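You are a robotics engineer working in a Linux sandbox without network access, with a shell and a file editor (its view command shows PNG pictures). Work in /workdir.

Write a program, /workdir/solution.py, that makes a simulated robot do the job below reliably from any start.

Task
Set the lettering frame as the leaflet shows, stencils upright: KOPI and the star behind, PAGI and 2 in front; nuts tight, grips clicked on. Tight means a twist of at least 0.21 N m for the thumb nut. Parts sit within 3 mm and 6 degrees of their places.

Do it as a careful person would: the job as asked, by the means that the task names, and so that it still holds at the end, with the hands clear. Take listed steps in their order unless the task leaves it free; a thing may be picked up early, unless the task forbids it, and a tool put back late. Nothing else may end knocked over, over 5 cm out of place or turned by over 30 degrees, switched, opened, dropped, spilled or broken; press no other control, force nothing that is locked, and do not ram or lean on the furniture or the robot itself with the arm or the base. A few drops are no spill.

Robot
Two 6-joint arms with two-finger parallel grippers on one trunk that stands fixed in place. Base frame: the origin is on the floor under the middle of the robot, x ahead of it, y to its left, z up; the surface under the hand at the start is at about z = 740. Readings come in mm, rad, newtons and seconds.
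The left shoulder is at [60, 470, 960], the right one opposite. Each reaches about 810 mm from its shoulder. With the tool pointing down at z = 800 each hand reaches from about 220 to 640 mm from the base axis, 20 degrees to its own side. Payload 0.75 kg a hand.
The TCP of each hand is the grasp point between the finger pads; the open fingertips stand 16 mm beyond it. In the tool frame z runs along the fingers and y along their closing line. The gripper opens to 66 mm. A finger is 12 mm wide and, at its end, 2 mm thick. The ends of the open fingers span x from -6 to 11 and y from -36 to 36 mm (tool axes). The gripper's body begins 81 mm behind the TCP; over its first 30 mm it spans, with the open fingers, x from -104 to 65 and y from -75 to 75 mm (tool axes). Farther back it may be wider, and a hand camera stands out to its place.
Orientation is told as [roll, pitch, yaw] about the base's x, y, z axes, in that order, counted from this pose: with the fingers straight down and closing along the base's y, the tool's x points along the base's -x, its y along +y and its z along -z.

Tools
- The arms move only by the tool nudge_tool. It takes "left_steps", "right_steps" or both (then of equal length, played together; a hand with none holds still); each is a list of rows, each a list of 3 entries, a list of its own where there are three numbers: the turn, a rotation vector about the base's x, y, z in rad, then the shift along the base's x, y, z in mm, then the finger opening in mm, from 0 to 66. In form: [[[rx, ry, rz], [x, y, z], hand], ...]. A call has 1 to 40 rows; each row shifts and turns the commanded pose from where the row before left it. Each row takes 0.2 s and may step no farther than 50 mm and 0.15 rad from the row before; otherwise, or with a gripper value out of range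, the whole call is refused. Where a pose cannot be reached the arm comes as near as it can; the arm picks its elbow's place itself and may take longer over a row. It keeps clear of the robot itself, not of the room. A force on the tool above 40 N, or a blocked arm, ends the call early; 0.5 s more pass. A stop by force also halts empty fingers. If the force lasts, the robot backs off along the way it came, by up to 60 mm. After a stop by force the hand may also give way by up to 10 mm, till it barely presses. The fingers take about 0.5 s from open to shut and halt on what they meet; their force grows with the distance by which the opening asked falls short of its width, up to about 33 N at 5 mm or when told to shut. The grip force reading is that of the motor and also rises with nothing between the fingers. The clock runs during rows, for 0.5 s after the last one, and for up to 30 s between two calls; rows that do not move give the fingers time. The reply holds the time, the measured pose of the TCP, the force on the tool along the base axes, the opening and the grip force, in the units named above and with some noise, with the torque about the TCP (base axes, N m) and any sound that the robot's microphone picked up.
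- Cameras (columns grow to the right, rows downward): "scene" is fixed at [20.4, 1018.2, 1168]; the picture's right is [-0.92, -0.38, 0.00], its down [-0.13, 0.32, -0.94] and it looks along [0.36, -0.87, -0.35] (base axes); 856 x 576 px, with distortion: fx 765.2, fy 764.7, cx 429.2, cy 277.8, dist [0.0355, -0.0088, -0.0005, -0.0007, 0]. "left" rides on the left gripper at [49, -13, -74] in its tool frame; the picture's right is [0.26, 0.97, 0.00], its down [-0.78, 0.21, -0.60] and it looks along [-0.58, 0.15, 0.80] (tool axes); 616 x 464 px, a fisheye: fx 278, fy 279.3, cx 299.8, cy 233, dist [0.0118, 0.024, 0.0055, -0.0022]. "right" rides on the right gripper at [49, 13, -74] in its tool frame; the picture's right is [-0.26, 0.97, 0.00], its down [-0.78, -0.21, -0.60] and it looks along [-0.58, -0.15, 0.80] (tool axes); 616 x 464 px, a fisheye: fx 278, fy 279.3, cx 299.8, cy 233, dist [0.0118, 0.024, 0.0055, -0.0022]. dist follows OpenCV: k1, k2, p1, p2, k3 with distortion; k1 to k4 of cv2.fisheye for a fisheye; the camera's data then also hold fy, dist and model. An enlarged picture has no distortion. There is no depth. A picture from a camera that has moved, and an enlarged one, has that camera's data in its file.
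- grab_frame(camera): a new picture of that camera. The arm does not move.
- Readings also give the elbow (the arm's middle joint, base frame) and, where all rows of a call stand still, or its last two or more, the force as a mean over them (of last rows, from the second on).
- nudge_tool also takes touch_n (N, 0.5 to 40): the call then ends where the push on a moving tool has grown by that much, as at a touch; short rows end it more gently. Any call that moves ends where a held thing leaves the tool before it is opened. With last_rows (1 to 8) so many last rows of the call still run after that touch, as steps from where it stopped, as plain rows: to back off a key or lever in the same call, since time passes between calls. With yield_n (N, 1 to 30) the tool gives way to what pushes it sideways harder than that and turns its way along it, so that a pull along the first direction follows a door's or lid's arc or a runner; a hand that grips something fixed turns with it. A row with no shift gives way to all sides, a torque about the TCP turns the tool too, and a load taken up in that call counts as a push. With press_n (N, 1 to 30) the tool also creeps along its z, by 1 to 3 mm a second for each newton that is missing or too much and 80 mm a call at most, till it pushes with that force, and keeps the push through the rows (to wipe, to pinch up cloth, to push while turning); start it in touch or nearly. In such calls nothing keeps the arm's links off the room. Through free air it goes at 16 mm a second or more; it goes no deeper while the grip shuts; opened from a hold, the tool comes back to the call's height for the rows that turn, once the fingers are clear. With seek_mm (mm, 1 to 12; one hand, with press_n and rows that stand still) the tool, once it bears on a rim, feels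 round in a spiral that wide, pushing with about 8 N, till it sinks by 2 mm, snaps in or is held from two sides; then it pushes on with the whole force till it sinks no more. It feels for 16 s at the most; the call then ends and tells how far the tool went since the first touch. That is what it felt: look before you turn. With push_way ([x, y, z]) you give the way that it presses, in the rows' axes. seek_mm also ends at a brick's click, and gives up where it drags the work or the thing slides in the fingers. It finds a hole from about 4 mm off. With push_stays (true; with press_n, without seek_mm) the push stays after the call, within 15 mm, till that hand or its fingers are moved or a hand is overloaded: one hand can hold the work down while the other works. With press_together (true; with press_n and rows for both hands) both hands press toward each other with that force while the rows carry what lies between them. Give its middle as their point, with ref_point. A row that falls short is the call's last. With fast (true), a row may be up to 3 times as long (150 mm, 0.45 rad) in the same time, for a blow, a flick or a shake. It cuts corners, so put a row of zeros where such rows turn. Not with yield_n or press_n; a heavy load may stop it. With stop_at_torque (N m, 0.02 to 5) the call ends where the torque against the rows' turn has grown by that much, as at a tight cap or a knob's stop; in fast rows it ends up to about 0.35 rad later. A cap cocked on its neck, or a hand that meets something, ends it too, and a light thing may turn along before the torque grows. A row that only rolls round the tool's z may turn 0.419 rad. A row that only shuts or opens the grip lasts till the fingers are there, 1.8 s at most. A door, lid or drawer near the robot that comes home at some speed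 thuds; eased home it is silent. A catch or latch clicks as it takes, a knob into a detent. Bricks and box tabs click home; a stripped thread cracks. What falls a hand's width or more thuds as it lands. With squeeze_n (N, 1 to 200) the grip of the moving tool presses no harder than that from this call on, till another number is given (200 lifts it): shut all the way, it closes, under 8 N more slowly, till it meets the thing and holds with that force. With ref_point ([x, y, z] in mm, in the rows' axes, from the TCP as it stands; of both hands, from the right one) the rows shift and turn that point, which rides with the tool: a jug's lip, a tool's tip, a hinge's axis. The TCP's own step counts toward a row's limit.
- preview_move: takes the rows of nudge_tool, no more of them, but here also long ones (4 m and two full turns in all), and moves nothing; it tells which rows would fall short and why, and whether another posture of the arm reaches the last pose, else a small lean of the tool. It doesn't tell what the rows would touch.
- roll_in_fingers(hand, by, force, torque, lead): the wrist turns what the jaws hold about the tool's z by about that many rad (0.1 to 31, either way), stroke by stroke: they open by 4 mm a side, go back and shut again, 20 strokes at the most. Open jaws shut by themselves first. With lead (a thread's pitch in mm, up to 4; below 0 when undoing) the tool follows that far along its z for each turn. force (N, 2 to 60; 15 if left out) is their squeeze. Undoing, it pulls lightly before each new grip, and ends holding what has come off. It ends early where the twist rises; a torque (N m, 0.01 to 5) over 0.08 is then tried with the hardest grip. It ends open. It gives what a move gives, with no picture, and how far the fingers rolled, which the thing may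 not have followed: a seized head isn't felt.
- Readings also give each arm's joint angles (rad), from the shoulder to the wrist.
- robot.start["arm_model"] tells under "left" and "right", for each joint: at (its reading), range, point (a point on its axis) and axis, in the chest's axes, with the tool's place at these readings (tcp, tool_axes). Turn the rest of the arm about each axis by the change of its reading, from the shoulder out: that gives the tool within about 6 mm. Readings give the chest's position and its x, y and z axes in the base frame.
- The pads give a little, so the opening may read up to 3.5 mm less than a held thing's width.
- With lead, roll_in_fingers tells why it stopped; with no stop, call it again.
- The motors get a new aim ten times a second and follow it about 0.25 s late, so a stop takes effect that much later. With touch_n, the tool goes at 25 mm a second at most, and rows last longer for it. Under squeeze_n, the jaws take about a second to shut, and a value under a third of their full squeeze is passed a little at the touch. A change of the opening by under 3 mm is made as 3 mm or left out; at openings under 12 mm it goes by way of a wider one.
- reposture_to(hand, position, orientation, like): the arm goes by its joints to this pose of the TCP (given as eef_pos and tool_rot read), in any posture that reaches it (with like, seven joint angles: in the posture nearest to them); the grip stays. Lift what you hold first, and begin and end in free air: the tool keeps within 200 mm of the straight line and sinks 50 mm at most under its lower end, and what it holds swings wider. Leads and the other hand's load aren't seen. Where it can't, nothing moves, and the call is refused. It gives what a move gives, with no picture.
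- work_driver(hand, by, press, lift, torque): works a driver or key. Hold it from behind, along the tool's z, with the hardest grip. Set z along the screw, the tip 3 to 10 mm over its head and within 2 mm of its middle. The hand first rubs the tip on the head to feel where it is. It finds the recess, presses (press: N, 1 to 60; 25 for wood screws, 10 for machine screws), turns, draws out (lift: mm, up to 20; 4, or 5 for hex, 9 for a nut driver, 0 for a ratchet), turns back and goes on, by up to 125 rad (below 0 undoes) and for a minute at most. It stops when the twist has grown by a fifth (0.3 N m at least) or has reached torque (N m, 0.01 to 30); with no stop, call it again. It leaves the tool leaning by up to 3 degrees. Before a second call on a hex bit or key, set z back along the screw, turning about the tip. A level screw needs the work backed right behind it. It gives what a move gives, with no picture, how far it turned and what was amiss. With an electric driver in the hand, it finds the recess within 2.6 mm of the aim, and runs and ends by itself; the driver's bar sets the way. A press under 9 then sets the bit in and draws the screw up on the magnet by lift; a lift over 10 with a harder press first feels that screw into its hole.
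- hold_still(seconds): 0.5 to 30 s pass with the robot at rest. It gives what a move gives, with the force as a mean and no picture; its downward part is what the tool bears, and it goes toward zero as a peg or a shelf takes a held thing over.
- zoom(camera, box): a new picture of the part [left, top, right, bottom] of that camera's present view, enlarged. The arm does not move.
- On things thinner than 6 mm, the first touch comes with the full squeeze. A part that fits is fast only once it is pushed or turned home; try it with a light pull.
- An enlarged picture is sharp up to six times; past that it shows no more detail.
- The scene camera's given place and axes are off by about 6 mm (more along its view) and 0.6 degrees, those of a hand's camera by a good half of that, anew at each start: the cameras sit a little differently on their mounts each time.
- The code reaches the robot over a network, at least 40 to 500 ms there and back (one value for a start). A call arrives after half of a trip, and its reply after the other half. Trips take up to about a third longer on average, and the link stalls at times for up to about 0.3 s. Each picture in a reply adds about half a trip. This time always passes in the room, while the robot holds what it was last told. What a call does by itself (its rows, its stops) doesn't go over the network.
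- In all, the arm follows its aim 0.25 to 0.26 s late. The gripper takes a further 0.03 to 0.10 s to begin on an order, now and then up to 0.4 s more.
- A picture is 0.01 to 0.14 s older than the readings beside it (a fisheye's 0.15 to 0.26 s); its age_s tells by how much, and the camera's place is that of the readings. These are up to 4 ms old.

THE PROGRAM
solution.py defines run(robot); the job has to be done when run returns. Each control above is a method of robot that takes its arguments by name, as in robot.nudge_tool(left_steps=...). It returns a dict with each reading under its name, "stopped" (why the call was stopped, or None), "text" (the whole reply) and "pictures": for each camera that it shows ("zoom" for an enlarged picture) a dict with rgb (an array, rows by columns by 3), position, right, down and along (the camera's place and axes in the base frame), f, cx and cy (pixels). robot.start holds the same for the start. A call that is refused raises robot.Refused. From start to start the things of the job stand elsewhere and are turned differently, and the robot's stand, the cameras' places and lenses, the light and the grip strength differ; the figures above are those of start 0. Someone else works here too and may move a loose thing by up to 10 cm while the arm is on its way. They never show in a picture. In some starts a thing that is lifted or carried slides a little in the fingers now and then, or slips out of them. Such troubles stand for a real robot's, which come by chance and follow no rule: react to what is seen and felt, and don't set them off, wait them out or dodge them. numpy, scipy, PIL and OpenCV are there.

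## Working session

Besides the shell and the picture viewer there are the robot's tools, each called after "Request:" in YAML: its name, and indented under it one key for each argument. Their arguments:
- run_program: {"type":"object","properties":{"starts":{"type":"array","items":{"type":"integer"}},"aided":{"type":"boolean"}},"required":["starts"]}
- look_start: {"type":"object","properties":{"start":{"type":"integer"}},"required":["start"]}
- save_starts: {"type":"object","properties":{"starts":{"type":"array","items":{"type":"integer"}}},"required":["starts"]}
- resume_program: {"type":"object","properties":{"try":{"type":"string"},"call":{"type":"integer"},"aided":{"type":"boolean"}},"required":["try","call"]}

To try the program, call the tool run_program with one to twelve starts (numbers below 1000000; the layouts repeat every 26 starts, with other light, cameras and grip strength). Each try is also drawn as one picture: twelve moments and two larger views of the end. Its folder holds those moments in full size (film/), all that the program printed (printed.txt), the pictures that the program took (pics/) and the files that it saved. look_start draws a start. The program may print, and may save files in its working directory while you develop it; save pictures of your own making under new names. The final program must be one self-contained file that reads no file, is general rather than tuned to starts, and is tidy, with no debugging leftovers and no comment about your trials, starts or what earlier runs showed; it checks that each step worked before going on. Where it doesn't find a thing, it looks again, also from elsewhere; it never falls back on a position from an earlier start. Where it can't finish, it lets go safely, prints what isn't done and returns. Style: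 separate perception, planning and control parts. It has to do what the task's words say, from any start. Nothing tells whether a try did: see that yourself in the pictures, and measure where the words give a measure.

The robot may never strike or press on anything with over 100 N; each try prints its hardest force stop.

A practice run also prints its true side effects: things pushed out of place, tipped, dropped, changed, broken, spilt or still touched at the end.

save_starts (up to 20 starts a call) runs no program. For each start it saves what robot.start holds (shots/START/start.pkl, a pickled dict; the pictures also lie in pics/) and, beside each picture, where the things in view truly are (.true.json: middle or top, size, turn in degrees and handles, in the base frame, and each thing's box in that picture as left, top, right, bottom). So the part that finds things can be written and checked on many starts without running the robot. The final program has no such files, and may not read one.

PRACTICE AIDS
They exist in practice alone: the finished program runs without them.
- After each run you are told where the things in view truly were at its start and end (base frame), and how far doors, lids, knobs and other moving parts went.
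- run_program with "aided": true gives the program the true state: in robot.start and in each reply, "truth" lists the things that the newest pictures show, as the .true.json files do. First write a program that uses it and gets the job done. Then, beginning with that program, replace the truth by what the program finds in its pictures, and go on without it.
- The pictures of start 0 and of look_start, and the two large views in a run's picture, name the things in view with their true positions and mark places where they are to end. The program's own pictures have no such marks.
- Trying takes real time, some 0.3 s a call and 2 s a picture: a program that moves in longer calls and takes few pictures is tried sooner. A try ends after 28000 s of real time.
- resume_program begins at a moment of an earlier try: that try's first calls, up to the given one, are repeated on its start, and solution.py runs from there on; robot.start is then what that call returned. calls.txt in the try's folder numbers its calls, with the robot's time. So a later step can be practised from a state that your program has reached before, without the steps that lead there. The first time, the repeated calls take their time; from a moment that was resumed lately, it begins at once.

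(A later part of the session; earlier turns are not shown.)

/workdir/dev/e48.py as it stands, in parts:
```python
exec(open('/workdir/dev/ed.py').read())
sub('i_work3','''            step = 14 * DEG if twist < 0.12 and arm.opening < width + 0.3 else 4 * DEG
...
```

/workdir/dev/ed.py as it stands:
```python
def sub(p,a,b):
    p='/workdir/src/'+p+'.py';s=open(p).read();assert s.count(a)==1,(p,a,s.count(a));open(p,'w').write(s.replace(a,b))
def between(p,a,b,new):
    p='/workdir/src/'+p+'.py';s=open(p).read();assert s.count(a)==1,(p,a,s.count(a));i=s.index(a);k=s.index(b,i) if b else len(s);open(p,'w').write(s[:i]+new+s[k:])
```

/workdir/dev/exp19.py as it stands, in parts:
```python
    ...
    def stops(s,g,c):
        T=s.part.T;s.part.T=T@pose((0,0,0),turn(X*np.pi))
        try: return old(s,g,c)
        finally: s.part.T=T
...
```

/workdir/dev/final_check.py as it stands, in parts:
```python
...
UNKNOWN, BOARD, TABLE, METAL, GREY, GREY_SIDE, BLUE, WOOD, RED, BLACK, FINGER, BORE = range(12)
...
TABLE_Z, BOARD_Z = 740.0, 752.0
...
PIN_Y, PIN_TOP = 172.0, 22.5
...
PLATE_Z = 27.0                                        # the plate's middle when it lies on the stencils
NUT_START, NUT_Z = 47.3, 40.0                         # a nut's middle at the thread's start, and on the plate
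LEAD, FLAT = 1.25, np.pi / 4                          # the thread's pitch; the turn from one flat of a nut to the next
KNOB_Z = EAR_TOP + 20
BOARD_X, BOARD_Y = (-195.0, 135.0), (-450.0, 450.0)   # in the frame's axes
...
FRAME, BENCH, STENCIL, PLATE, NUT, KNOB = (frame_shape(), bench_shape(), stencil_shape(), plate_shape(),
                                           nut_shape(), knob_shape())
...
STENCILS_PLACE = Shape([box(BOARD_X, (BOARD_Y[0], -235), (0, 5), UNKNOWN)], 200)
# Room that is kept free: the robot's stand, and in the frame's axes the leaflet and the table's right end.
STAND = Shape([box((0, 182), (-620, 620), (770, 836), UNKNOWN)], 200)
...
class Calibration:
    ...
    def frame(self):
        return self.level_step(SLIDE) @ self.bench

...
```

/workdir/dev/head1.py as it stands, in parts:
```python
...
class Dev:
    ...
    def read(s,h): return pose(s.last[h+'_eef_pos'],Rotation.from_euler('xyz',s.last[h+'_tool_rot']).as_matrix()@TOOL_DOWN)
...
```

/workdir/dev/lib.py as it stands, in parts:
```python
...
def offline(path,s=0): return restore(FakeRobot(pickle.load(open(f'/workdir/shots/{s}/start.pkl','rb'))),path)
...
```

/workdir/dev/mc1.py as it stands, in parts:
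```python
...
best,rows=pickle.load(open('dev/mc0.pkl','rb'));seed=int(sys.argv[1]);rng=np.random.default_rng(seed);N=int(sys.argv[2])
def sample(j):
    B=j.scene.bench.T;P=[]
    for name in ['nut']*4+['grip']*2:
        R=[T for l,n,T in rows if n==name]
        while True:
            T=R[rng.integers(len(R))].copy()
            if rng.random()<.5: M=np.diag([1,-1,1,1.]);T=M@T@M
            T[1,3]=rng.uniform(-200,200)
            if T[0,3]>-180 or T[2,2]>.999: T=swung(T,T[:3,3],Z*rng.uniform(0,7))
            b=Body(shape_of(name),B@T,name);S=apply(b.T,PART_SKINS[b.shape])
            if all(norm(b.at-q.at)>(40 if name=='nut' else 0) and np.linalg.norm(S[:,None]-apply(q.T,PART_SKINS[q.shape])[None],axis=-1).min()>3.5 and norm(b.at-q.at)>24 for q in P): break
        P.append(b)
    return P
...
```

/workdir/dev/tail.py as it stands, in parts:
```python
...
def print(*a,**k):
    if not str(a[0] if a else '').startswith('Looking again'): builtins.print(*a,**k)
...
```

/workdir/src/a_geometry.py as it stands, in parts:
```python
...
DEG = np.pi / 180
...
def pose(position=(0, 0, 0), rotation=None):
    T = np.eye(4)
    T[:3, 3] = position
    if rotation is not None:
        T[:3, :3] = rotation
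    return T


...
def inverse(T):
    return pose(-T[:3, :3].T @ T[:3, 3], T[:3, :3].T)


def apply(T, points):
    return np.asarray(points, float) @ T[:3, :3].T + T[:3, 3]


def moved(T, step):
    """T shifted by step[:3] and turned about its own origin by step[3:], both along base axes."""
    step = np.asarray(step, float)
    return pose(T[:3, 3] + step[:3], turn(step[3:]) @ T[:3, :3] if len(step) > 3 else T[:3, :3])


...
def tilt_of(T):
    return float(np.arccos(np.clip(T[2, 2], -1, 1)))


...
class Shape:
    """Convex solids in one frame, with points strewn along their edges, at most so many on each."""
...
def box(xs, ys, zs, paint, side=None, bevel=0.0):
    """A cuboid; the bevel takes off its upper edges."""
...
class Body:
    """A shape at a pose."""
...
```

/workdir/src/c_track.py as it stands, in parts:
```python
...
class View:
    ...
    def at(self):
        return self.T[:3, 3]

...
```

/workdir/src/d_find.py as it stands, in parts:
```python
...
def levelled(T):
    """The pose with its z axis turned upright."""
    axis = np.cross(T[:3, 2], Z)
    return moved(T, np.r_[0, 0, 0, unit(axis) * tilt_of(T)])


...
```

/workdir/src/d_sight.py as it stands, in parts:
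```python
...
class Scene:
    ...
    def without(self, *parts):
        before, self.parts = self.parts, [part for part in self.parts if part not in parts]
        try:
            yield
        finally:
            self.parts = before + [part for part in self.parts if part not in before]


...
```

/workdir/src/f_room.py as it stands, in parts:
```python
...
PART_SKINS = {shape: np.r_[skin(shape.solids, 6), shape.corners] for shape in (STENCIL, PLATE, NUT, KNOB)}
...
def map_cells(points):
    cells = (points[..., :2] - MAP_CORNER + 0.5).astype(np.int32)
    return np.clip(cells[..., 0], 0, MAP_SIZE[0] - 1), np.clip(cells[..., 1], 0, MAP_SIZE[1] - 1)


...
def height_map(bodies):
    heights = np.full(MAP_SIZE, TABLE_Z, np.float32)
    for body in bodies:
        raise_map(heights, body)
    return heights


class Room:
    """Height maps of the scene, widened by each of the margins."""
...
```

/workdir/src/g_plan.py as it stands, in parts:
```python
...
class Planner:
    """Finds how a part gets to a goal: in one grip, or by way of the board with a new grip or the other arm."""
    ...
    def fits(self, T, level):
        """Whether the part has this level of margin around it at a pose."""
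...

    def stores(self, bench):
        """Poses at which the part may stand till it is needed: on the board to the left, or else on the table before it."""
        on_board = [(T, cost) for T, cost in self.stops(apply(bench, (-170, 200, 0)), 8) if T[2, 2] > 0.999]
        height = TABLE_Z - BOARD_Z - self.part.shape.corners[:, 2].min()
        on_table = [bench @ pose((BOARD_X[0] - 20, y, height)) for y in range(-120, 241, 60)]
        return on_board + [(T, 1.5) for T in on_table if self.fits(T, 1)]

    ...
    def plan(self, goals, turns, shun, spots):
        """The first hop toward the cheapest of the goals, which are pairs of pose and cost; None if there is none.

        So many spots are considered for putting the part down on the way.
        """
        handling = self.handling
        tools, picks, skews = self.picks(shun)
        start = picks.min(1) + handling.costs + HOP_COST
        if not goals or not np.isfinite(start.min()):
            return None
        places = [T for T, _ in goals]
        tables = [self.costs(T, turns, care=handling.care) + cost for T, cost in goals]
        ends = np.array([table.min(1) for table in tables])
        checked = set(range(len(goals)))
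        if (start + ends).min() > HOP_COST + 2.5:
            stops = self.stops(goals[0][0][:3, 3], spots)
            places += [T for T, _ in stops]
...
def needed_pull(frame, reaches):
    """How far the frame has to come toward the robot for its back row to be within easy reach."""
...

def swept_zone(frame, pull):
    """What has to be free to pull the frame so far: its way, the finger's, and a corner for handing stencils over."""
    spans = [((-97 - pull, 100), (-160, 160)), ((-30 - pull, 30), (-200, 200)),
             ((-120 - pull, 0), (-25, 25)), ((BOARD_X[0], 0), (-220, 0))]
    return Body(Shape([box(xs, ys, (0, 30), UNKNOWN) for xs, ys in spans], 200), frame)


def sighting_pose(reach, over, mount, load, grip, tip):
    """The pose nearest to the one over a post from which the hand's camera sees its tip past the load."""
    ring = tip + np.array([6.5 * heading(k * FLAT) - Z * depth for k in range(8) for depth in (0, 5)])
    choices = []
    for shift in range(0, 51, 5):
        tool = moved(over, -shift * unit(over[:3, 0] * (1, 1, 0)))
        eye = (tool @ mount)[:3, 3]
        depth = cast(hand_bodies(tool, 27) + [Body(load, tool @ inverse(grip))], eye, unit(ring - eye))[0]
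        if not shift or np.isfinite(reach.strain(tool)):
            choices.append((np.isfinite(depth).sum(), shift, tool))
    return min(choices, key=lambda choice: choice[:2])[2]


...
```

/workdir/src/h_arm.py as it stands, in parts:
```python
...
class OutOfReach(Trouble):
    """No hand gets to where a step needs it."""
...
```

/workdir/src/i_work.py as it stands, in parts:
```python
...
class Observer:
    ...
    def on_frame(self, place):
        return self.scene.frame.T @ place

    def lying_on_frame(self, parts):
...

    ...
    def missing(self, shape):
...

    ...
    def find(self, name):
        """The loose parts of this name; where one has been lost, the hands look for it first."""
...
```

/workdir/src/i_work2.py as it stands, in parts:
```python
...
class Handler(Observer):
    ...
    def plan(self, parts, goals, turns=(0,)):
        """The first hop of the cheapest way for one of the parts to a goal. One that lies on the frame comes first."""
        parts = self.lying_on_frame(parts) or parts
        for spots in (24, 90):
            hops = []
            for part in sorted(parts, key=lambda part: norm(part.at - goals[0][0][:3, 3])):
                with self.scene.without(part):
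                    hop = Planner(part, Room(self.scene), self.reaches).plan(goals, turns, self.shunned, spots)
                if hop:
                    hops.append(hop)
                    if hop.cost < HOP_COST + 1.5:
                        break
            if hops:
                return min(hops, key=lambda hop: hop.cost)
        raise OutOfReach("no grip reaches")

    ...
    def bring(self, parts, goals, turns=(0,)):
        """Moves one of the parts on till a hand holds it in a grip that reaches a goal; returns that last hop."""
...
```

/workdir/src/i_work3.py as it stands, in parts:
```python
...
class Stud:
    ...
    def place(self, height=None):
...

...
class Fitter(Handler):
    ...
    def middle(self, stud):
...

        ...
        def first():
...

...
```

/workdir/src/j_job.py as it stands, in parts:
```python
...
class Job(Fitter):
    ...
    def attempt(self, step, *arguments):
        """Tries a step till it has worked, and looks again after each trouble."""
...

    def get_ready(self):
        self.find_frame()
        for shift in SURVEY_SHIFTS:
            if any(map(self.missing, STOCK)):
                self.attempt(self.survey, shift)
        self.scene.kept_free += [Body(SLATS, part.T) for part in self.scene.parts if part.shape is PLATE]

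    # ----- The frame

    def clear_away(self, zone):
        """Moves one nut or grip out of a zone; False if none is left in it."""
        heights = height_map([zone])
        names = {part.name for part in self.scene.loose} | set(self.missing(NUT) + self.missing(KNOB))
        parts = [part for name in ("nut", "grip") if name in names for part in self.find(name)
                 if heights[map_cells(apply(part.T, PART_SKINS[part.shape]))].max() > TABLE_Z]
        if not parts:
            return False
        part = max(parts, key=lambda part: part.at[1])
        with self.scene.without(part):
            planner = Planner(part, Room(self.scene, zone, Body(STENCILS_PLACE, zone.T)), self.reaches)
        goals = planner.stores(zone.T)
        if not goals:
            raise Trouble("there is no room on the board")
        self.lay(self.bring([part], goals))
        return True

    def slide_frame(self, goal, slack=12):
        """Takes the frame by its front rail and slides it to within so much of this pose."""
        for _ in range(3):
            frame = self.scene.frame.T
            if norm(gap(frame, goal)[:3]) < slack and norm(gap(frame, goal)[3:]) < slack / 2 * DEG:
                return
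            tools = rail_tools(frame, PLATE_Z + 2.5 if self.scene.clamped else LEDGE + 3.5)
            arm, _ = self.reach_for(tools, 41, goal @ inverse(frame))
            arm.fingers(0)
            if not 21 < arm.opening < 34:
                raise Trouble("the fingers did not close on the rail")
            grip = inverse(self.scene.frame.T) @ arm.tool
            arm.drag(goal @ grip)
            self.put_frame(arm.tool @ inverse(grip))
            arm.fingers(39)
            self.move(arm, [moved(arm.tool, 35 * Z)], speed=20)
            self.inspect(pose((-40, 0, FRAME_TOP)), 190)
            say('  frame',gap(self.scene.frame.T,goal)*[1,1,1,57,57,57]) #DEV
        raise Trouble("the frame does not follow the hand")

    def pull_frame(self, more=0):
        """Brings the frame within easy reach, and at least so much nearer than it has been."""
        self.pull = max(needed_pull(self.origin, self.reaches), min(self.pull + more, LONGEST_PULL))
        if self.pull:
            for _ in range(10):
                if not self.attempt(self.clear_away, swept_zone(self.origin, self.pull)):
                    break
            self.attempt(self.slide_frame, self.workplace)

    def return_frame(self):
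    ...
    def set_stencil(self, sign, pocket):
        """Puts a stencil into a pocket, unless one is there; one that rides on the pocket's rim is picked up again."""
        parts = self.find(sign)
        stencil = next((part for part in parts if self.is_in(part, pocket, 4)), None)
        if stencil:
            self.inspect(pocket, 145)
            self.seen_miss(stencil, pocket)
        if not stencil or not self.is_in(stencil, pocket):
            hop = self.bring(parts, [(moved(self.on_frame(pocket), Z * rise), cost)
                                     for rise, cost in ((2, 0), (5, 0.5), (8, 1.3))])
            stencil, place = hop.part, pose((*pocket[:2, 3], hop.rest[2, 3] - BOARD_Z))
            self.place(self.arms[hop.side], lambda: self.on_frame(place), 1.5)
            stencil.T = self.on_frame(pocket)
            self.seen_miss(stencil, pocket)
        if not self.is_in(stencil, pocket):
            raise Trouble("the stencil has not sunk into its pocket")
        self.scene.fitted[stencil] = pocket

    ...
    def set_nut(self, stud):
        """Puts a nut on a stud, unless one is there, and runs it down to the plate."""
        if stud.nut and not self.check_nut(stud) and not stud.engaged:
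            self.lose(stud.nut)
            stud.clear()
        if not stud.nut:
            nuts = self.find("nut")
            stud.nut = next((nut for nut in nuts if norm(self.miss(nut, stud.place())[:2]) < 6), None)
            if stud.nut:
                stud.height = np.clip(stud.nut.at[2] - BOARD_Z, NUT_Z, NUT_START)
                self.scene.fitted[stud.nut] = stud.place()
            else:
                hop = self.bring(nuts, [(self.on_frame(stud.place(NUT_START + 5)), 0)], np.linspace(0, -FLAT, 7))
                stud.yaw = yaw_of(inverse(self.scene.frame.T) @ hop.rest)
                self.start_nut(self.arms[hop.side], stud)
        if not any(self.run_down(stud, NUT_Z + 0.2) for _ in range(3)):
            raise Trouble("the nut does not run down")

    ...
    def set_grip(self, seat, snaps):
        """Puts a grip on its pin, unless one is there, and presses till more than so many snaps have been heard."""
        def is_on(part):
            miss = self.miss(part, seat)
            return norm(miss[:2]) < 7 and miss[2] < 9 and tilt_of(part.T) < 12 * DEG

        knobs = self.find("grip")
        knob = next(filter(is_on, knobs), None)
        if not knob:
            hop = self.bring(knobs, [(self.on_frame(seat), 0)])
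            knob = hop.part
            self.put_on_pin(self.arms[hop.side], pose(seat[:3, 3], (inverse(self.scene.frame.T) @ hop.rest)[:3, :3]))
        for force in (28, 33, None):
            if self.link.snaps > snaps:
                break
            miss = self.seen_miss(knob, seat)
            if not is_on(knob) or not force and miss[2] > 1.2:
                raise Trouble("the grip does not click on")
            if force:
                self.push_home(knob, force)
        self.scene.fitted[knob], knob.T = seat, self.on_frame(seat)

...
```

```bash
cd /workdir && cat > dev/e49.py <<'E'
exec(open('/workdir/dev/ed.py').read())
between('g_plan','def swept_zone','def sighting_pose','''def swept_zone(frame, pull):
    """What has to be free around the frame, and to pull it so far: the finger's way, and a corner for handing over."""
    spans = [((-103 - pull, 100), (-160, 160)), ((-30 - pull, 30), (-200, 200))]
    if pull:
        spans += [((-120 - pull, 0), (-25, 25)), ((BOARD_X[0], 0), (-220, 0))]
    return Body(Shape([box(xs, ys, (0, 30), UNKNOWN) for xs, ys in spans], 200), frame)


''')
sub('j_job','''        if self.pull:
            for _ in range(10):
                if not self.attempt(self.clear_away, swept_zone(self.origin, self.pull)):
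                    break
            self.attempt(self.slide_frame, self.workplace)
''','''        for _ in range(10):
            if not self.attempt(self.clear_away, swept_zone(self.origin, self.pull)):
                break
        self.attempt(self.slide_frame, self.workplace)
''')
E
python3 dev/e49.py; grep -h shortfall runs/049_*/said.txt; for s in 82 83 90; do awk '/CHECKPOINT s1/,/CHECKPOINT s2/' runs/049_start$s/said.txt | grep -E "^pick|place|frame|dragged" | cut -c1-150; echo; done
```

```text
shortfall 94.86499696273177
shortfall 35.510619236014236
shortfall 32.94414408116347
shortfall 29.058580320697615
shortfall -8.088771238832692
shortfall 142.684557104747
shortfall 134.42130253652317
shortfall 93.0815466563613
shortfall 62.698439384680455
shortfall 57.521961218831166
shortfall 4.316826669323518
shortfall 91.12349945145047
pick grip [486.  167.8 766. ] left 27.5 [-2 43  0] skew 0 cost 9.0 last True t 61.2
  place [677. 274. 772.] [135 -39   0] hover miss [ 0.9 -0.7  0. ] end miss [-0.3 -0.8  1.8] [-1.2  0.6  5.7]
  place [677. 274. 772.] [135 -39   0] hover miss [ 0.9 -0.7  0. ] end miss [ 0.2 -0.8  1.8] [-7.6  1.9  3.8]
  place [677. 274. 772.] [135 -39   0] hover miss [ 0.9 -0.7  0. ] end miss [ 0.1 -0.6  2. ] [-5.3 -0.1  3.2]
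  place [677. 274. 772.] [135 -39   0] hover miss [ 0.9 -0.7  0. ] end miss [ 0.1 -0.5  2. ] [-2.9 -0.1  4.1]
pick nut [447.9 116.8 760.1] left 27.5 [83  0  0] skew 0 cost 3.8 last True t 116.2
  place [440.  291.  760.1] [-76  -2   0] hover miss [ 0.1  0.8 -0.6] end miss [ 1.  -0.3  0.1] [-0.7 -0.3  4.7]
pick nut [445.4 -36.6 760.1] right 27.5 [-75  -7   0] skew 0 cost 4.5 last True t 141.3
  place [395.  -43.  748.1] [ 1 -8  0] hover miss [-0.3 -0.8 -0.8] end miss [0.6 0.3 0. ] [-5.  -5.6  1.3]
pick grip [ 404.4 -107.9  759.5] right 27.5 [20  9  0] skew 0 cost 13.4 last False t 168.0
  place [ 462.  -107.   765.3] [-30 -23   0] hover miss [0.8 0.2 0.8] end miss [-0.5 -0.7 -0.7] [-7.7 -6.   4.1]
pick grip [ 458.5 -114.8  765.2] right 27.5 [-27  51   0] skew 0 cost 8.6 last True t 194.8
  place [395.  17. 760.] [165 -32   0] hover miss [ 0.3  0.2 -0.2] end miss [ 0.3 -0.1  1.2] [0.8 1.2 2. ]
  dragged [-22.5 -16.7  -0.    0.    0.   -2.8] [13.1 -3.8 -6.5] 24.2
  dragged [-6.6 -6.6 -0.   0.   0.  -2.1] [11.4  2.4 -3.3] 24.5
  dragged [-0.1 -0.7 -0.   0.  -0.  -0.7] [ 0.9 10.2  4.7] 24.5
  frame [3.9 4.8 0.  0.  0.  3.1]
DONE bringing the frame within reach

pick grip [446.3 281.7 765.8] left 27.5 [-62  37   0] skew 0 cost 8.7 last False t 48.4
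  place [465. 289. 772.] [-150  -45    0] hover miss [-0.9 -0.2 -0.6] end miss [ 0.3 -0.3  1.5] [-4.4  3.2  4.6]
pick grip [466.6 288.8 772.1] left 27.5 [-60   0   0] skew 0 cost 3.4 last True t 85.3
  place [454. 328. 772.] [0 1 0] hover miss [-0.2  0.1 -0.8] end miss [ 0.9 -0.1  1.6] [-0.6  0.3  3.4]
  place [454. 328. 772.] [0 1 0] hover miss [-0.2  0.1 -0.8] end miss [ 1.1 -0.3  1.5] [ 3.2 -0.9 10.6]
  place [454. 328. 772.] [0 1 0] hover miss [-0.2  0.1 -0.8] end miss [ 1.1 -0.3  1.6] [ 3.3 -0.9  9.3]
  place [454. 328. 772.] [0 1 0] hover miss [-0.2  0.1 -0.8] end miss [ 1.  -0.3  1.6] [ 5.  -2.2  5. ]
  place [454. 328. 772.] [0 1 0] hover miss [-0.2  0.1 -0.8] end miss [-0.6 -0.1  1.7] [ 6.5 -3.4  0.6]
pick nut [464.6 227.8 760.1] left 27.5 [-158  -22    0] skew 0 cost 4.4 last True t 113.6
  place [680.  325.  760.1] [135 -23   0] hover miss [ 0.2  0.1 -1.1] end miss [ 0.3 -0.4  2.1] [0.6 0.4 2.2]
pick nut [418.6 161.7 760.4] left 27.5 [-60  -1   0] skew 0 cost 4.5 last True t 138.4
  place [398.   68.  748.1] [ 0 -2  0] hover miss [0.1 0.3 1.7] end miss [ 0.9 -1.   2. ] [-3.8  4.2  2.4]
  place [398.   68.  748.1] [ 0 -2  0] hover miss [0.1 0.3 1.7] end miss [ 0.7 -0.6  0.6] [ 4.  -7.1  8.2]
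pick nut [479.7 145.  760.1] left 27.5 [-120    0    0] skew 0 cost 4.5 last True t 160.4
  place [398.  188.  748.1] [ 0 -2 -1] hover miss [-0.1  0.   0.5] end miss [ 0.4 -0.8  1. ] [-3.   2.3  4.1]
pick nut [451.8  32.1 760.1] left 27.5 [ 91 -15   0] skew 0 cost 4.7 last True t 180.9
  place [398.    8.  748.1] [179 -16   0] hover miss [-0.7 -0.2 -0.2] end miss [-1.2 -0.5  1.3] [-0.8  1.4  4.2]
  place [398.    8.  748.1] [179 -16   0] hover miss [-0.7 -0.2 -0.2] end miss [-1.2 -0.5  1.3] [-3.8  4.6  5.6]
  place [398.    8.  748.1] [179 -16   0] hover miss [-0.7 -0.2 -0.2] end miss [-0.7 -0.9  1.3] [-2.9  5.5  3.8]
  place [398.    8.  748.1] [179 -16   0] hover miss [-0.7 -0.2 -0.2] end miss [-0.1 -1.1  1.4] [ 1.2 -4.6  8.6]
  place [398.    8.  748.1] [179 -16   0] hover miss [-0.7 -0.2 -0.2] end miss [-0.1 -1.2  1.4] [ 1.4 -7.   6.5]
pick grip [435.5 -29.8 765.9] right 27.5 [41 31  0] skew 0 cost 10.9 last False t 210.0
  place [465.  76. 772.] [-165  -53    0] hover miss [ 0.1  0.3 -0. ] end miss [0.8 0.1 2.3] [-3.8 -6.7  4.2]
  place [465.  76. 772.] [-165  -53    0] hover miss [ 0.1  0.3 -0. ] end miss [0.8 0.1 2.3] [-2.6 -7.7  3.6]
  place [465.  76. 772.] [-165  -53    0] hover miss [ 0.1  0.3 -0. ] end miss [0.8 0.1 2.3] [-3.6 -8.3  3.2]
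  place [465.  76. 772.] [-165  -53    0] hover miss [ 0.1  0.3 -0. ] end miss [-0.7  0.3  2.1] [-1.3 -3.   3.2]
  place [465.  76. 772.] [-165  -53    0] hover miss [ 0.1  0.3 -0. ] end miss [-0.7  0.3  2.1] [-0.2 -2.4  5. ]
pick grip [465.9  76.5 772.4] left 27.5 [-165   -7    0] skew 0 cost 4.7 last True t 242.5
  place [398. 248. 760.] [ 0 -7  0] hover miss [ 0.5 -0.2  0.4] end miss [-0.5  0.6  1.7] [ 0.   0.2 12.7]
  place [398. 248. 760.] [ 0 -7  0] hover miss [ 0.5 -0.2  0.4] end miss [-0.4  0.4  1.8] [-5.2  5.5 10.5]
  place [398. 248. 760.] [ 0 -7  1] hover miss [ 0.5 -0.2  0.4] end miss [ 0.1 -0.3  1.9] [-4.9  3.5  9.9]
  dragged [-20.5 -14.9  -0.    0.    0.   -2.5] [13.4 -2.8 -4.3] 24.3
  dragged [-6.7 -9.1 -0.   0.   0.  -2.6] [13.6 -0.4 -2.4] 24.3
  dragged [-4.5 -6.2 -0.  -0.  -0.  -1.8] [-1.7 15.7  7.6] 24.3
  dragged [-4.8 -5.3 -0.  -0.  -0.  -1.1] [ 0.2 17.4 10.2] 24.3
  frame [8.7 9.  0.  0.  0.  2.6]
  dragged [-10.5  -6.   -0.    0.    0.   -2.4] [12.3 -8.5 -4.4] 30.0
  dragged [-7.2 -7.8 -0.   0.   0.  -1.1] [13.7 -5.9 -5.8] 29.6
  dragged [-1.4 -4.1 -0.  -0.   0.  -0.6] [ 6.5  1.6 -1.1] 30.0
  dragged [ 1.9 -0.1 -0.  -0.   0.  -0.2] [-3.5 13.4  4.3] 30.0
  frame [-2.2  2.7  0.   0.   0.   1.4]
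DONE bringing the frame within reach

pick grip [386.8 215.5 765.6] left 27.5 [10 50  0] skew 0 cost 8.2 last True t 56.2
  place [405. 289. 772.] [  0 -30   0] hover miss [ 0.8 -0.4 -0.2] end miss [-1.  -0.   1.3] [-4.3  2.1  7.8]
  place [405. 289. 772.] [  0 -30   0] hover miss [ 0.8 -0.4 -0.2] end miss [ 1.7 -0.6  1.4] [-7.5  3.4  6.2]
  place [405. 289. 772.] [  0 -30   0] hover miss [ 0.8 -0.4 -0.2] end miss [ 1.7 -0.5  1.4] [ 7.8 -3.4  4. ]
  place [405. 289. 772.] [  0 -29   0] hover miss [ 0.8 -0.4 -0.2] end miss [-0.1  0.1  1.8] [ 7.  -2.9 -1.4]
pick nut [414.2  59.8 760.1] left 27.5 [23 -7  0] skew 0 cost 4.0 last True t 97.4
  place [629.  289.  760.1] [135  -9   0] hover miss [ 0.4 -0.6  0.2] end miss [ 2.4 -1.6  3.6] [-0.8 -0.5  2.6]
  place [629.  289.  760.1] [135  -9   0] hover miss [ 0.4 -0.6  0.2] end miss [-0.9 -0.6  0.6] [ 9.9 -3.  -0.9]
pick nut [356.   27.8 751.5] left 27.5 [ 2  6 -2] skew 0 cost 4.2 last True t 122.7
  place [432.  270.  760.1] [  0 -17   0] hover miss [-0.6 -0.3 -0.1] end miss [-0.2 -0.2  0.5] [-5.1  1.7  4.7]
pick grip [416.8 -30.7 766.2] right 27.5 [124  50   0] skew 0 cost 8.6 last True t 145.2
  place [347. -28. 760.] [-75 -30   0] hover miss [ 0.2 -0.6 -1.7] end miss [0.5 0.5 1.7] [-3.5 -3.9  4.6]
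  place [347. -28. 760.] [-75 -31   0] hover miss [ 0.2 -0.6 -1.7] end miss [0.6 0.9 1.7] [ 0.3 -1.5  2.5]
  place [347. -28. 760.] [-75 -30   0] hover miss [ 0.2 -0.6 -1.7] end miss [0.6 0.9 1.6] [0.1 0.4 4.1]
  place [347. -28. 760.] [-75 -30   0] hover miss [ 0.2 -0.6 -1.7] end miss [0.6 0.8 1.6] [5.2 5.7 3.5]
  place [347. -28. 760.] [-75 -30   0] hover miss [ 0.2 -0.6 -1.7] end miss [-1.  -1.4  1.7] [ 5.3  6.2 -2.2]
pick nut [440.1 -89.  760.1] right 27.5 [-64 -15   0] skew 0 cost 4.9 last True t 181.2
  place [347.   32.  748.1] [180 -16   0] hover miss [ 0.8 -0.2 -0.2] end miss [ 0.6 -1.   1. ] [-1.5 -5.8  4.2]
  dragged [-18.2 -12.2  -0.   -0.    0.   -1.2] [12.1 -5.2 -5.6] 24.4
  dragged [-7.2 -7.1 -0.   0.   0.  -2.6] [14.2 -1.8 -3.5] 24.4
  dragged [-3.1 -4.2 -0.  -0.   0.  -2. ] [ 5.5  5.7 -2.8] 24.4
  dragged [ 2.3  0.6 -0.  -0.   0.  -1.4] [3.  9.8 5.1] 24.4
  frame [1.8 2.1 0.  0.  0.  2.6]
DONE bringing the frame within reach
```

```bash
cd /workdir && python3 - <<'E'
exec(open('/workdir/dev/ed.py').read())
sub('g_plan','((-103 - pull, 100), (-160, 160))','((max(-103 - pull, BOARD_X[0] + 3), 100), (-160, 160))')
E
cat > dev/mc3.py <<'E'
import sys
src=open('/workdir/dev/mc1.py').read().split("if __name__")[0];exec(src)
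def fake(j):
    j.hops=[]
    def pick(h): j.hops.append('%s%.0f'%(h.part.name[0],h.cost))
    def lay(h):
        p=h.part;p.T=h.rest
        if tilt_of(p.T)<25*DEG: p.T=pose((*p.at[:2],h.ground-p.shape.corners[:,2].min()),levelled(p.T)[:3,:3])
    j.pick,j.lay=pick,lay
def sim(j,tag):
    fake(j);pull=needed_pull(j.origin,j.reaches);res='ok'
    try:
        for _ in range(10):
            if not j.clear_away(swept_zone(j.origin,pull)): break
        F=j.scene.frame.T=j.origin@pose((-pull,0,0));j.hops.append('|')
        j.scene.parts=[p for p in j.scene.parts if p.name in('R','7','nut','grip')]
        pl=Body(PLATE,F@pose((0,0,PLATE_Z)),'plate');j.scene.parts.append(pl);j.scene.fitted[pl]=pose((0,0,PLATE_Z))
        for s in j.studs:
            h=j.bring([p for p in j.scene.loose if p.name=='nut'],[(j.on_frame(s.place(NUT_START+5)),0)],np.linspace(0,-FLAT,7));h.part.T=j.on_frame(s.place(NUT_Z));j.scene.fitted[h.part]=s.place(NUT_Z)
        for y in(PIN_Y,-PIN_Y):
            seat=pose((0,y,KNOB_Z));h=j.bring([p for p in j.scene.loose if p.name=='grip'],[(j.on_frame(seat),0)]);h.part.T=j.on_frame(seat);j.scene.fitted[h.part]=seat
    except Trouble as e: res='FAIL '+str(e)+str([(p.name,(inverse(j.origin)@p.T)[:3,3].round(),p.T[:3,2]) for p in j.scene.loose if len(p.name)>1 and p.name!='plate'])
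    print(tag,'pull',pull,' '.join(j.hops),res,flush=True)
if N==0:
  for l in list(best)[seed::2]:
    j=offline(best[l],l);j.origin=j.scene.bench.T;sim(j,l)
for k in range(N):
    l=list(best)[rng.integers(len(best))];j=offline(best[l],l);j.origin=j.scene.bench.T
    j.scene.parts=[p for p in j.scene.parts if p.name not in('nut','grip')]+sample(j);sim(j,'%d/%d l%d'%(seed,k,l))
E
time (OMP_NUM_THREADS=1 python3 dev/mc3.py 0 0 > dev/r1.txt 2>&1 & OMP_NUM_THREADS=1 python3 dev/mc3.py 1 0 > dev/r2.txt 2>&1; wait); cat dev/r1.txt dev/r2.txt
```

```text
2 pull 0 | n4 n3 n3 n3 g11 g3 g13 g7 ok
7 pull 65 n3 n4 n4 n5 g10 g4 | n5 n3 n3 n3 g3 g15 g8 ok
9 pull 25 n3 n4 g9 | n7 n4 n3 n3 n9 n5 g3 g9 g3 ok
13 pull 0 | n5 n3 n3 n9 n3 g8 g3 g10 g5 ok
4 pull 95 g9 n4 n5 g13 g9 | n4 n3 n3 n5 g3 g14 ok
3 pull 0 | n4 n3 n10 n5 n12 n5 g8 g3 g8 ok
12 pull 65 g8 n4 n4 g9 n5 | n5 n4 n3 n6 g3 g3 ok
15 pull 0 | n6 n3 n3 n3 g7 g8 ok
17 pull 25 n3 n4 n4 | n4 n3 n3 n5 g3 g3 ok
22 pull 0 | n5 n3 n3 n4 g9 g3 g12 g7 ok
18 pull 0 | n6 n3 n5 n11 n6 g3 g10 g4 ok
21 pull 0 | n5 n3 n3 n10 n6 g8 g3 g11 g5 ok
5 pull 95 g9 g3 n4 n4 n4 n5 g10 g5 | n7 n3 n3 n4 g3 g4 ok
25 pull 0 g7 | n5 n4 n3 n3 g3 g11 g5 ok
10 pull 0 | n4 n9 n3 n9 n3 n10 n6 g8 g10 ok
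20 pull 0 | n4 n3 n5 n10 n5 g12 g7 g13 g7 ok
11 pull 30 n3 g10 g4 n4 | n4 n3 n3 n10 n5 g3 g9 g3 ok
6 pull 0 | n6 n3 n3 n11 n6 g9 g3 g11 g5 ok
14 pull 70 g8 n4 n4 n4 n5 g10 | n5 n3 n3 n7 g3 g6 ok
16 pull 0 | n4 n3 n3 n9 n5 g8 g8 ok
8 pull 35 n3 g9 g4 n5 | n5 n3 n3 n4 g3 g16 g7 ok
23 pull 0 | n5 n3 n3 n3 g8 g12 g7 ok
19 pull 35 n3 n4 | n7 n3 n3 n5 g8 g3 g10 g3 ok
24 pull 70 g8 n4 g11 g4 n4 n5 | n14 n3 n11 FAIL no grip reaches[('grip', array([-125.,  214.,   20.]), array([0., 0., 1.])), ('grip', array([-157.,  197.,   20.]), array([0., 0., 1.])), ('nut', array([-128.,  179.,    8.]), array([-0.,  0.,  1.]))]
real	3m2.876s
user	5m33.173s
sys	0m3.035s
```

```bash
cd /workdir && cat > dev/e50.py <<'E'
exec(open('/workdir/dev/ed.py').read())
between('j_job','    def clear_away','    def slide_frame','''    def clear_away(self, zone, but=None):
        """Moves one nut or grip out of a zone; False if none is left in it."""
        heights = height_map([zone])
        names = {part.name for part in self.scene.loose} | set(self.missing(NUT) + self.missing(KNOB))
        parts = [part for name in ("nut", "grip") if name in names for part in self.find(name)
                 if part is not but and heights[map_cells(apply(part.T, PART_SKINS[part.shape]))].max() > TABLE_Z]
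        for part in sorted(parts, key=lambda part: -part.at[1]):
            with self.scene.without(part):
                room = Room(self.scene, zone, swept_zone(self.origin, self.pull), Body(STENCILS_PLACE, self.scene.bench.T))
            goals = Planner(part, room, self.reaches).stores(self.scene.bench.T)
            with contextlib.suppress(OutOfReach):
                self.lay(self.bring([part], goals))
                return True
        if parts:
            raise OutOfReach("a part that is in the way can't be moved")
        return False

    def fetch(self, name, goals, turns=(0,)):
        """Brings a part of this name toward a goal; nuts and grips that hem it in are moved away first."""
        for number in itertools.count():
            try:
                return self.bring(self.find(name), goals, turns)
            except OutOfReach:
                part = self.find(name)[0]
                if number > 2 or not self.clear_away(Body(FINGERS_PLACE, pose(part.at)), part):
                    raise

''')
sub('j_job','''        parts = self.find(sign)
        stencil = next((part for part in parts if''','''        stencil = next((part for part in self.find(sign) if''')
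sub('j_job','''self.bring(parts, [(moved(self.on_frame(pocket), Z * rise), cost)
                                     for''','''self.fetch(sign, [(moved(self.on_frame(pocket), Z * rise), cost)
                                    for''')
sub('j_job','''            nuts = self.find("nut")
            stud.nut = next((nut for nut in nuts if''','''            stud.nut = next((nut for nut in self.find("nut") if''')
sub('j_job','self.bring(nuts,','self.fetch("nut",')
sub('j_job','''        knobs = self.find("grip")
        knob = next(filter(is_on, knobs), None)''','''        knob = next(filter(is_on, self.find("grip")), None)''')
sub('j_job','self.bring(knobs,','self.fetch("grip",')
sub('j_job','    # ----- The frame\n','    # ----- Making room, and moving the frame\n')
sub('b_models','''# Room that is kept free''','''# What the fingers may need around a part's middle.
FINGERS_PLACE = Shape([box((-45, 45), (-45, 45), (0, 30), UNKNOWN)], 200)
# Room that is kept free''')
sub('i_work2','''        parts = self.lying_on_frame(parts) or parts
        for spots in (24, 90):''','''        parts = self.lying_on_frame(parts) or parts
        for spots in (24, 90) if goals else ():''')
sub('g_plan','if not goals or not np.isfinite(start.min()):','if not np.isfinite(start.min()):')
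sub('g_plan','''        on_board = [(T, cost) for T, cost in self.stops(apply(bench, (-170, 200, 0)), 8) if T[2, 2] > 0.999]
''','''        on_board = [(T, cost + 2 * (not self.fits(T, 5)))
                    for T, cost in self.stops(apply(bench, (-170, 200, 0)), 8) if T[2, 2] > 0.999]
''')
E
python3 dev/e50.py; sed -i "s/j.bring(\[p for p in j.scene.loose if p.name=='\(nut\|grip\)'\]/j.fetch('\1'/; s/pull=needed_pull(j.origin,j.reaches);res/pull=j.pull=needed_pull(j.origin,j.reaches);res/" dev/mc3.py; sed -i "s/R=\[T for l,n,T in rows if n==name\]/R=[T for l,n,T in rows if n==name and T[1,3]>-400]/" dev/mc1.py; grep -n "fetch\|j.pull" dev/mc3.py | cut -c1-100
time (OMP_NUM_THREADS=1 timeout 560 python3 dev/mc3.py 3 36 > dev/r1.txt 2>&1 & OMP_NUM_THREADS=1 timeout 560 python3 dev/mc3.py 4 36 > dev/r2.txt 2>&1; wait); cat dev/r1.txt dev/r2.txt
```

```text
11:    fake(j);pull=j.pull=needed_pull(j.origin,j.reaches);res='ok'
19:            h=j.fetch('nut',[(j.on_frame(s.place(NUT_START+5)),0)],np.linspace(0,-FLAT,7));h.part
21:            seat=pose((0,y,KNOB_Z));h=j.fetch('grip',[(j.on_frame(seat),0)]);h.part.T=j.on_frame(
3/0 l23 pull 0 | n5 n3 n3 n3 g8 g10 g4 ok
3/1 l16 pull 0 | n5 n10 n5 n11 n6 n16 n5 g7 g9 g4 ok
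3/2 l20 pull 0 | n4 n3 n3 n5 g10 g3 g12 g7 ok
3/3 l24 pull 70 g10 g3 g10 g4 n5 n6 n4 | n5 n3 n3 n5 g3 g6 ok
3/4 l17 pull 25 g8 g3 g9 g3 n6 | n7 n3 n4 n9 n5 g3 g7 g3 ok
3/5 l2 pull 0 | n5 n10 n5 n11 n5 n10 n5 g10 g3 g12 g7 ok
3/6 l3 pull 0 | n4 n3 n4 n3 g8 g3 g12 g7 ok
3/7 l4 pull 95 g12 g8 n4 n5 g9 | n8 n3 n3 n5 g4 g14 ok
3/8 l11 pull 30 n3 n4 n13 n6 g9 g4 | n7 n4 n3 n3 n4 g3 g9 g3 ok
3/9 l16 pull 0 | n4 n3 n4 n10 n5 g9 g3 g10 g4 ok
3/10 l4 pull 95 g9 g3 n5 n5 g9 n10 | n4 n3 n3 n11 n5 g3 g14 ok
3/11 l16 pull 0 | n4 n3 n3 n4 g7 g9 g4 ok
3/12 l20 pull 0 | n4 n3 n4 n3 g6 g12 g4 ok
3/13 l5 pull 95 n3 g8 n5 g9 | n7 n3 n9 n3 n8 n3 g4 g4 ok
3/14 l16 pull 0 | n4 n3 n3 n3 g9 g3 g10 g4 ok
3/15 l9 pull 25 g9 g3 n4 n4 | n4 n3 n3 n4 g3 g16 g7 ok
3/16 l8 pull 35 n4 n4 g8 | n5 n3 n3 n5 g8 g3 g4 ok
3/17 l10 pull 0 | n4 n3 n3 n3 g3 g12 g7 ok
3/18 l19 pull 35 n3 n4 | n4 n3 n3 n10 n5 g9 g3 g9 g3 ok
3/19 l2 pull 0 g8 g3 | n4 n3 n3 n3 g3 g4 ok
3/20 l21 pull 0 | n5 n3 n8 n10 n6 g10 g3 g11 g5 ok
3/21 l24 pull 70 g9 g4 n4 n5 g10 g4 n5 | n5 n3 n3 n4 g3 g3 ok
3/22 l3 pull 0 | n4 n3 n3 n3 g8 g3 g9 ok
3/23 l8 pull 35 n3 n4 | n5 n3 n3 n10 n6 g3 g8 ok
3/24 l17 pull 25 n3 n4 n4 g13 g9 | n4 n3 n3 n7 g3 g9 g3 ok
3/25 l10 pull 0 | n4 n3 n3 n3 g10 g3 g12 g7 ok
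3/26 l17 pull 25 g9 g4 g10 g4 n4 | n4 n3 n3 n10 n5 g3 g5 ok
3/27 l16 pull 0 g9 g4 | n4 n3 n3 n3 g3 g7 ok
3/28 l6 pull 0 | n5 n4 n3 n5 g9 g3 g12 g7 ok
3/29 l7 pull 65 g4 n4 n5 | n5 n3 n3 n9 n3 g3 g9 g3 ok
3/30 l12 pull 65 n3 g10 g4 | n10 n5 n3 n9 n7 g3 g10 g3 ok
3/31 l5 pull 95 n4 n4 g4 n5 | n7 n3 n4 n15 n3 g3 g13 g9 ok
3/32 l6 pull 0 | n5 n3 n3 n3 g9 g3 g12 g7 ok
3/33 l19 pull 35 g9 g4 n8 n4 n5 | n4 n3 n4 n3 g3 g11 g3 ok
3/34 l19 pull 35 g8 g3 n4 n4 | n7 n4 n3 n3 n9 n5 g3 g9 g3 ok
3/35 l18 pull 0 | n5 n3 n3 n3 g8 g3 g10 g4 ok
4/0 l8 pull 35 n4 n4 g12 g8 | n8 n5 n3 n3 n4 g3 g9 g3 ok
4/1 l25 pull 0 | n5 n3 n3 n6 g7 g8 ok
4/2 l6 pull 0 | n5 n3 n3 n9 n3 g3 g12 g7 ok
4/3 l6 pull 0 g7 | n6 n3 n3 n13 n7 g3 g8 ok
4/4 l16 pull 0 | n4 n5 n10 n6 n10 n5 g8 g3 g9 g4 ok
4/5 l2 pull 0 | n4 n3 n3 n3 g11 g7 g12 g7 ok
4/6 l19 pull 35 n3 g10 g4 n8 n4 | n4 n3 n3 n5 g3 g7 g3 ok
4/7 l13 pull 0 | n5 n3 n3 n8 n3 g8 g3 g12 g7 ok
4/8 l22 pull 0 | n5 n3 n3 n11 n6 g8 g3 g11 g4 ok
4/9 l14 pull 70 g3 n4 n5 n5 g10 g4 | n5 n3 n3 n9 n3 g3 g3 ok
4/10 l8 pull 35 n3 g9 g4 n4 n4 g9 | n6 n3 n3 n3 g3 g6 ok
4/11 l9 pull 25 n4 g9 n4 | n4 n3 n4 n9 n5 g3 g12 g3 ok
4/12 l13 pull 0 | n5 n3 n3 n3 g8 g3 g10 ok
4/13 l22 pull 0 g9 g3 | n5 n3 n3 n8 g3 g9 ok
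4/14 l13 pull 0 | n5 n3 n3 n6 g8 g3 g12 g5 ok
4/15 l8 pull 35 n3 n4 | n5 n3 n3 n9 n3 g8 g3 g17 g9 ok
4/16 l5 pull 95 n4 n5 | n7 n4 n4 n8 g8 g11 g4 ok
4/17 l15 pull 0 | n6 n5 n8 n3 n11 n6 g7 g10 g4 ok
4/18 l23 pull 0 | n6 n3 n3 n3 g3 g9 ok
4/19 l17 pull 25 g9 n4 | n4 n10 n5 n10 n5 n10 n5 g3 g12 g8 ok
4/20 l24 pull 70 n3 g10 g4 n5 n5 g10 | n5 n3 n3 g3 n9 n3 g3 g6 ok
4/21 l2 pull 0 | n4 n3 n3 n9 g3 g4 ok
4/22 l6 pull 0 | n6 n3 n3 n10 n3 g10 g3 g11 g5 ok
4/23 l8 pull 35 n3 n4 n4 | n8 n5 n3 n3 n3 g8 g13 g8 ok
4/24 l25 pull 0 | n5 n3 n3 n3 g7 g8 ok
4/25 l17 pull 25 n3 n4 n5 | n4 n3 n3 n10 n5 g3 g9 g3 ok
4/26 l12 pull 65 n3 g9 n4 g10 n4 | n5 n3 n3 n3 g3 g6 ok
4/27 l17 pull 25 n3 n4 | n8 n4 n3 n12 n5 g11 g3 n10 n5 g3 g12 g8 ok
4/28 l2 pull 0 | n4 n3 n3 n3 g10 g3 g12 g7 ok
4/29 l5 pull 95 g9 g4 n4 n5 g10 n6 | n7 n3 n4 n4 g3 g4 ok
4/30 l4 pull 95 g12 g4 g5 n5 n5 n7 | n4 n3 n3 n5 g3 g7 ok
4/31 l24 pull 70 n4 g10 g4 n5 | n7 n3 n3 n4 g3 g12 g3 ok
4/32 l8 pull 35 n3 g9 g4 g12 g8 n4 n5 | n5 n3 n3 n3 g3 g6 ok
4/33 l17 pull 25 n5 g12 g8 g10 g4 | n8 n4 n3 n3 n10 n5 g3 g5 ok
4/34 l10 pull 0 | n4 n3 n4 n9 n3 g8 g3 g8 ok
4/35 l13 pull 0 | n5 n3 n3 n3 g3 g10 g5 ok
real	7m51.083s
user	14m36.490s
sys	0m9.364s
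```

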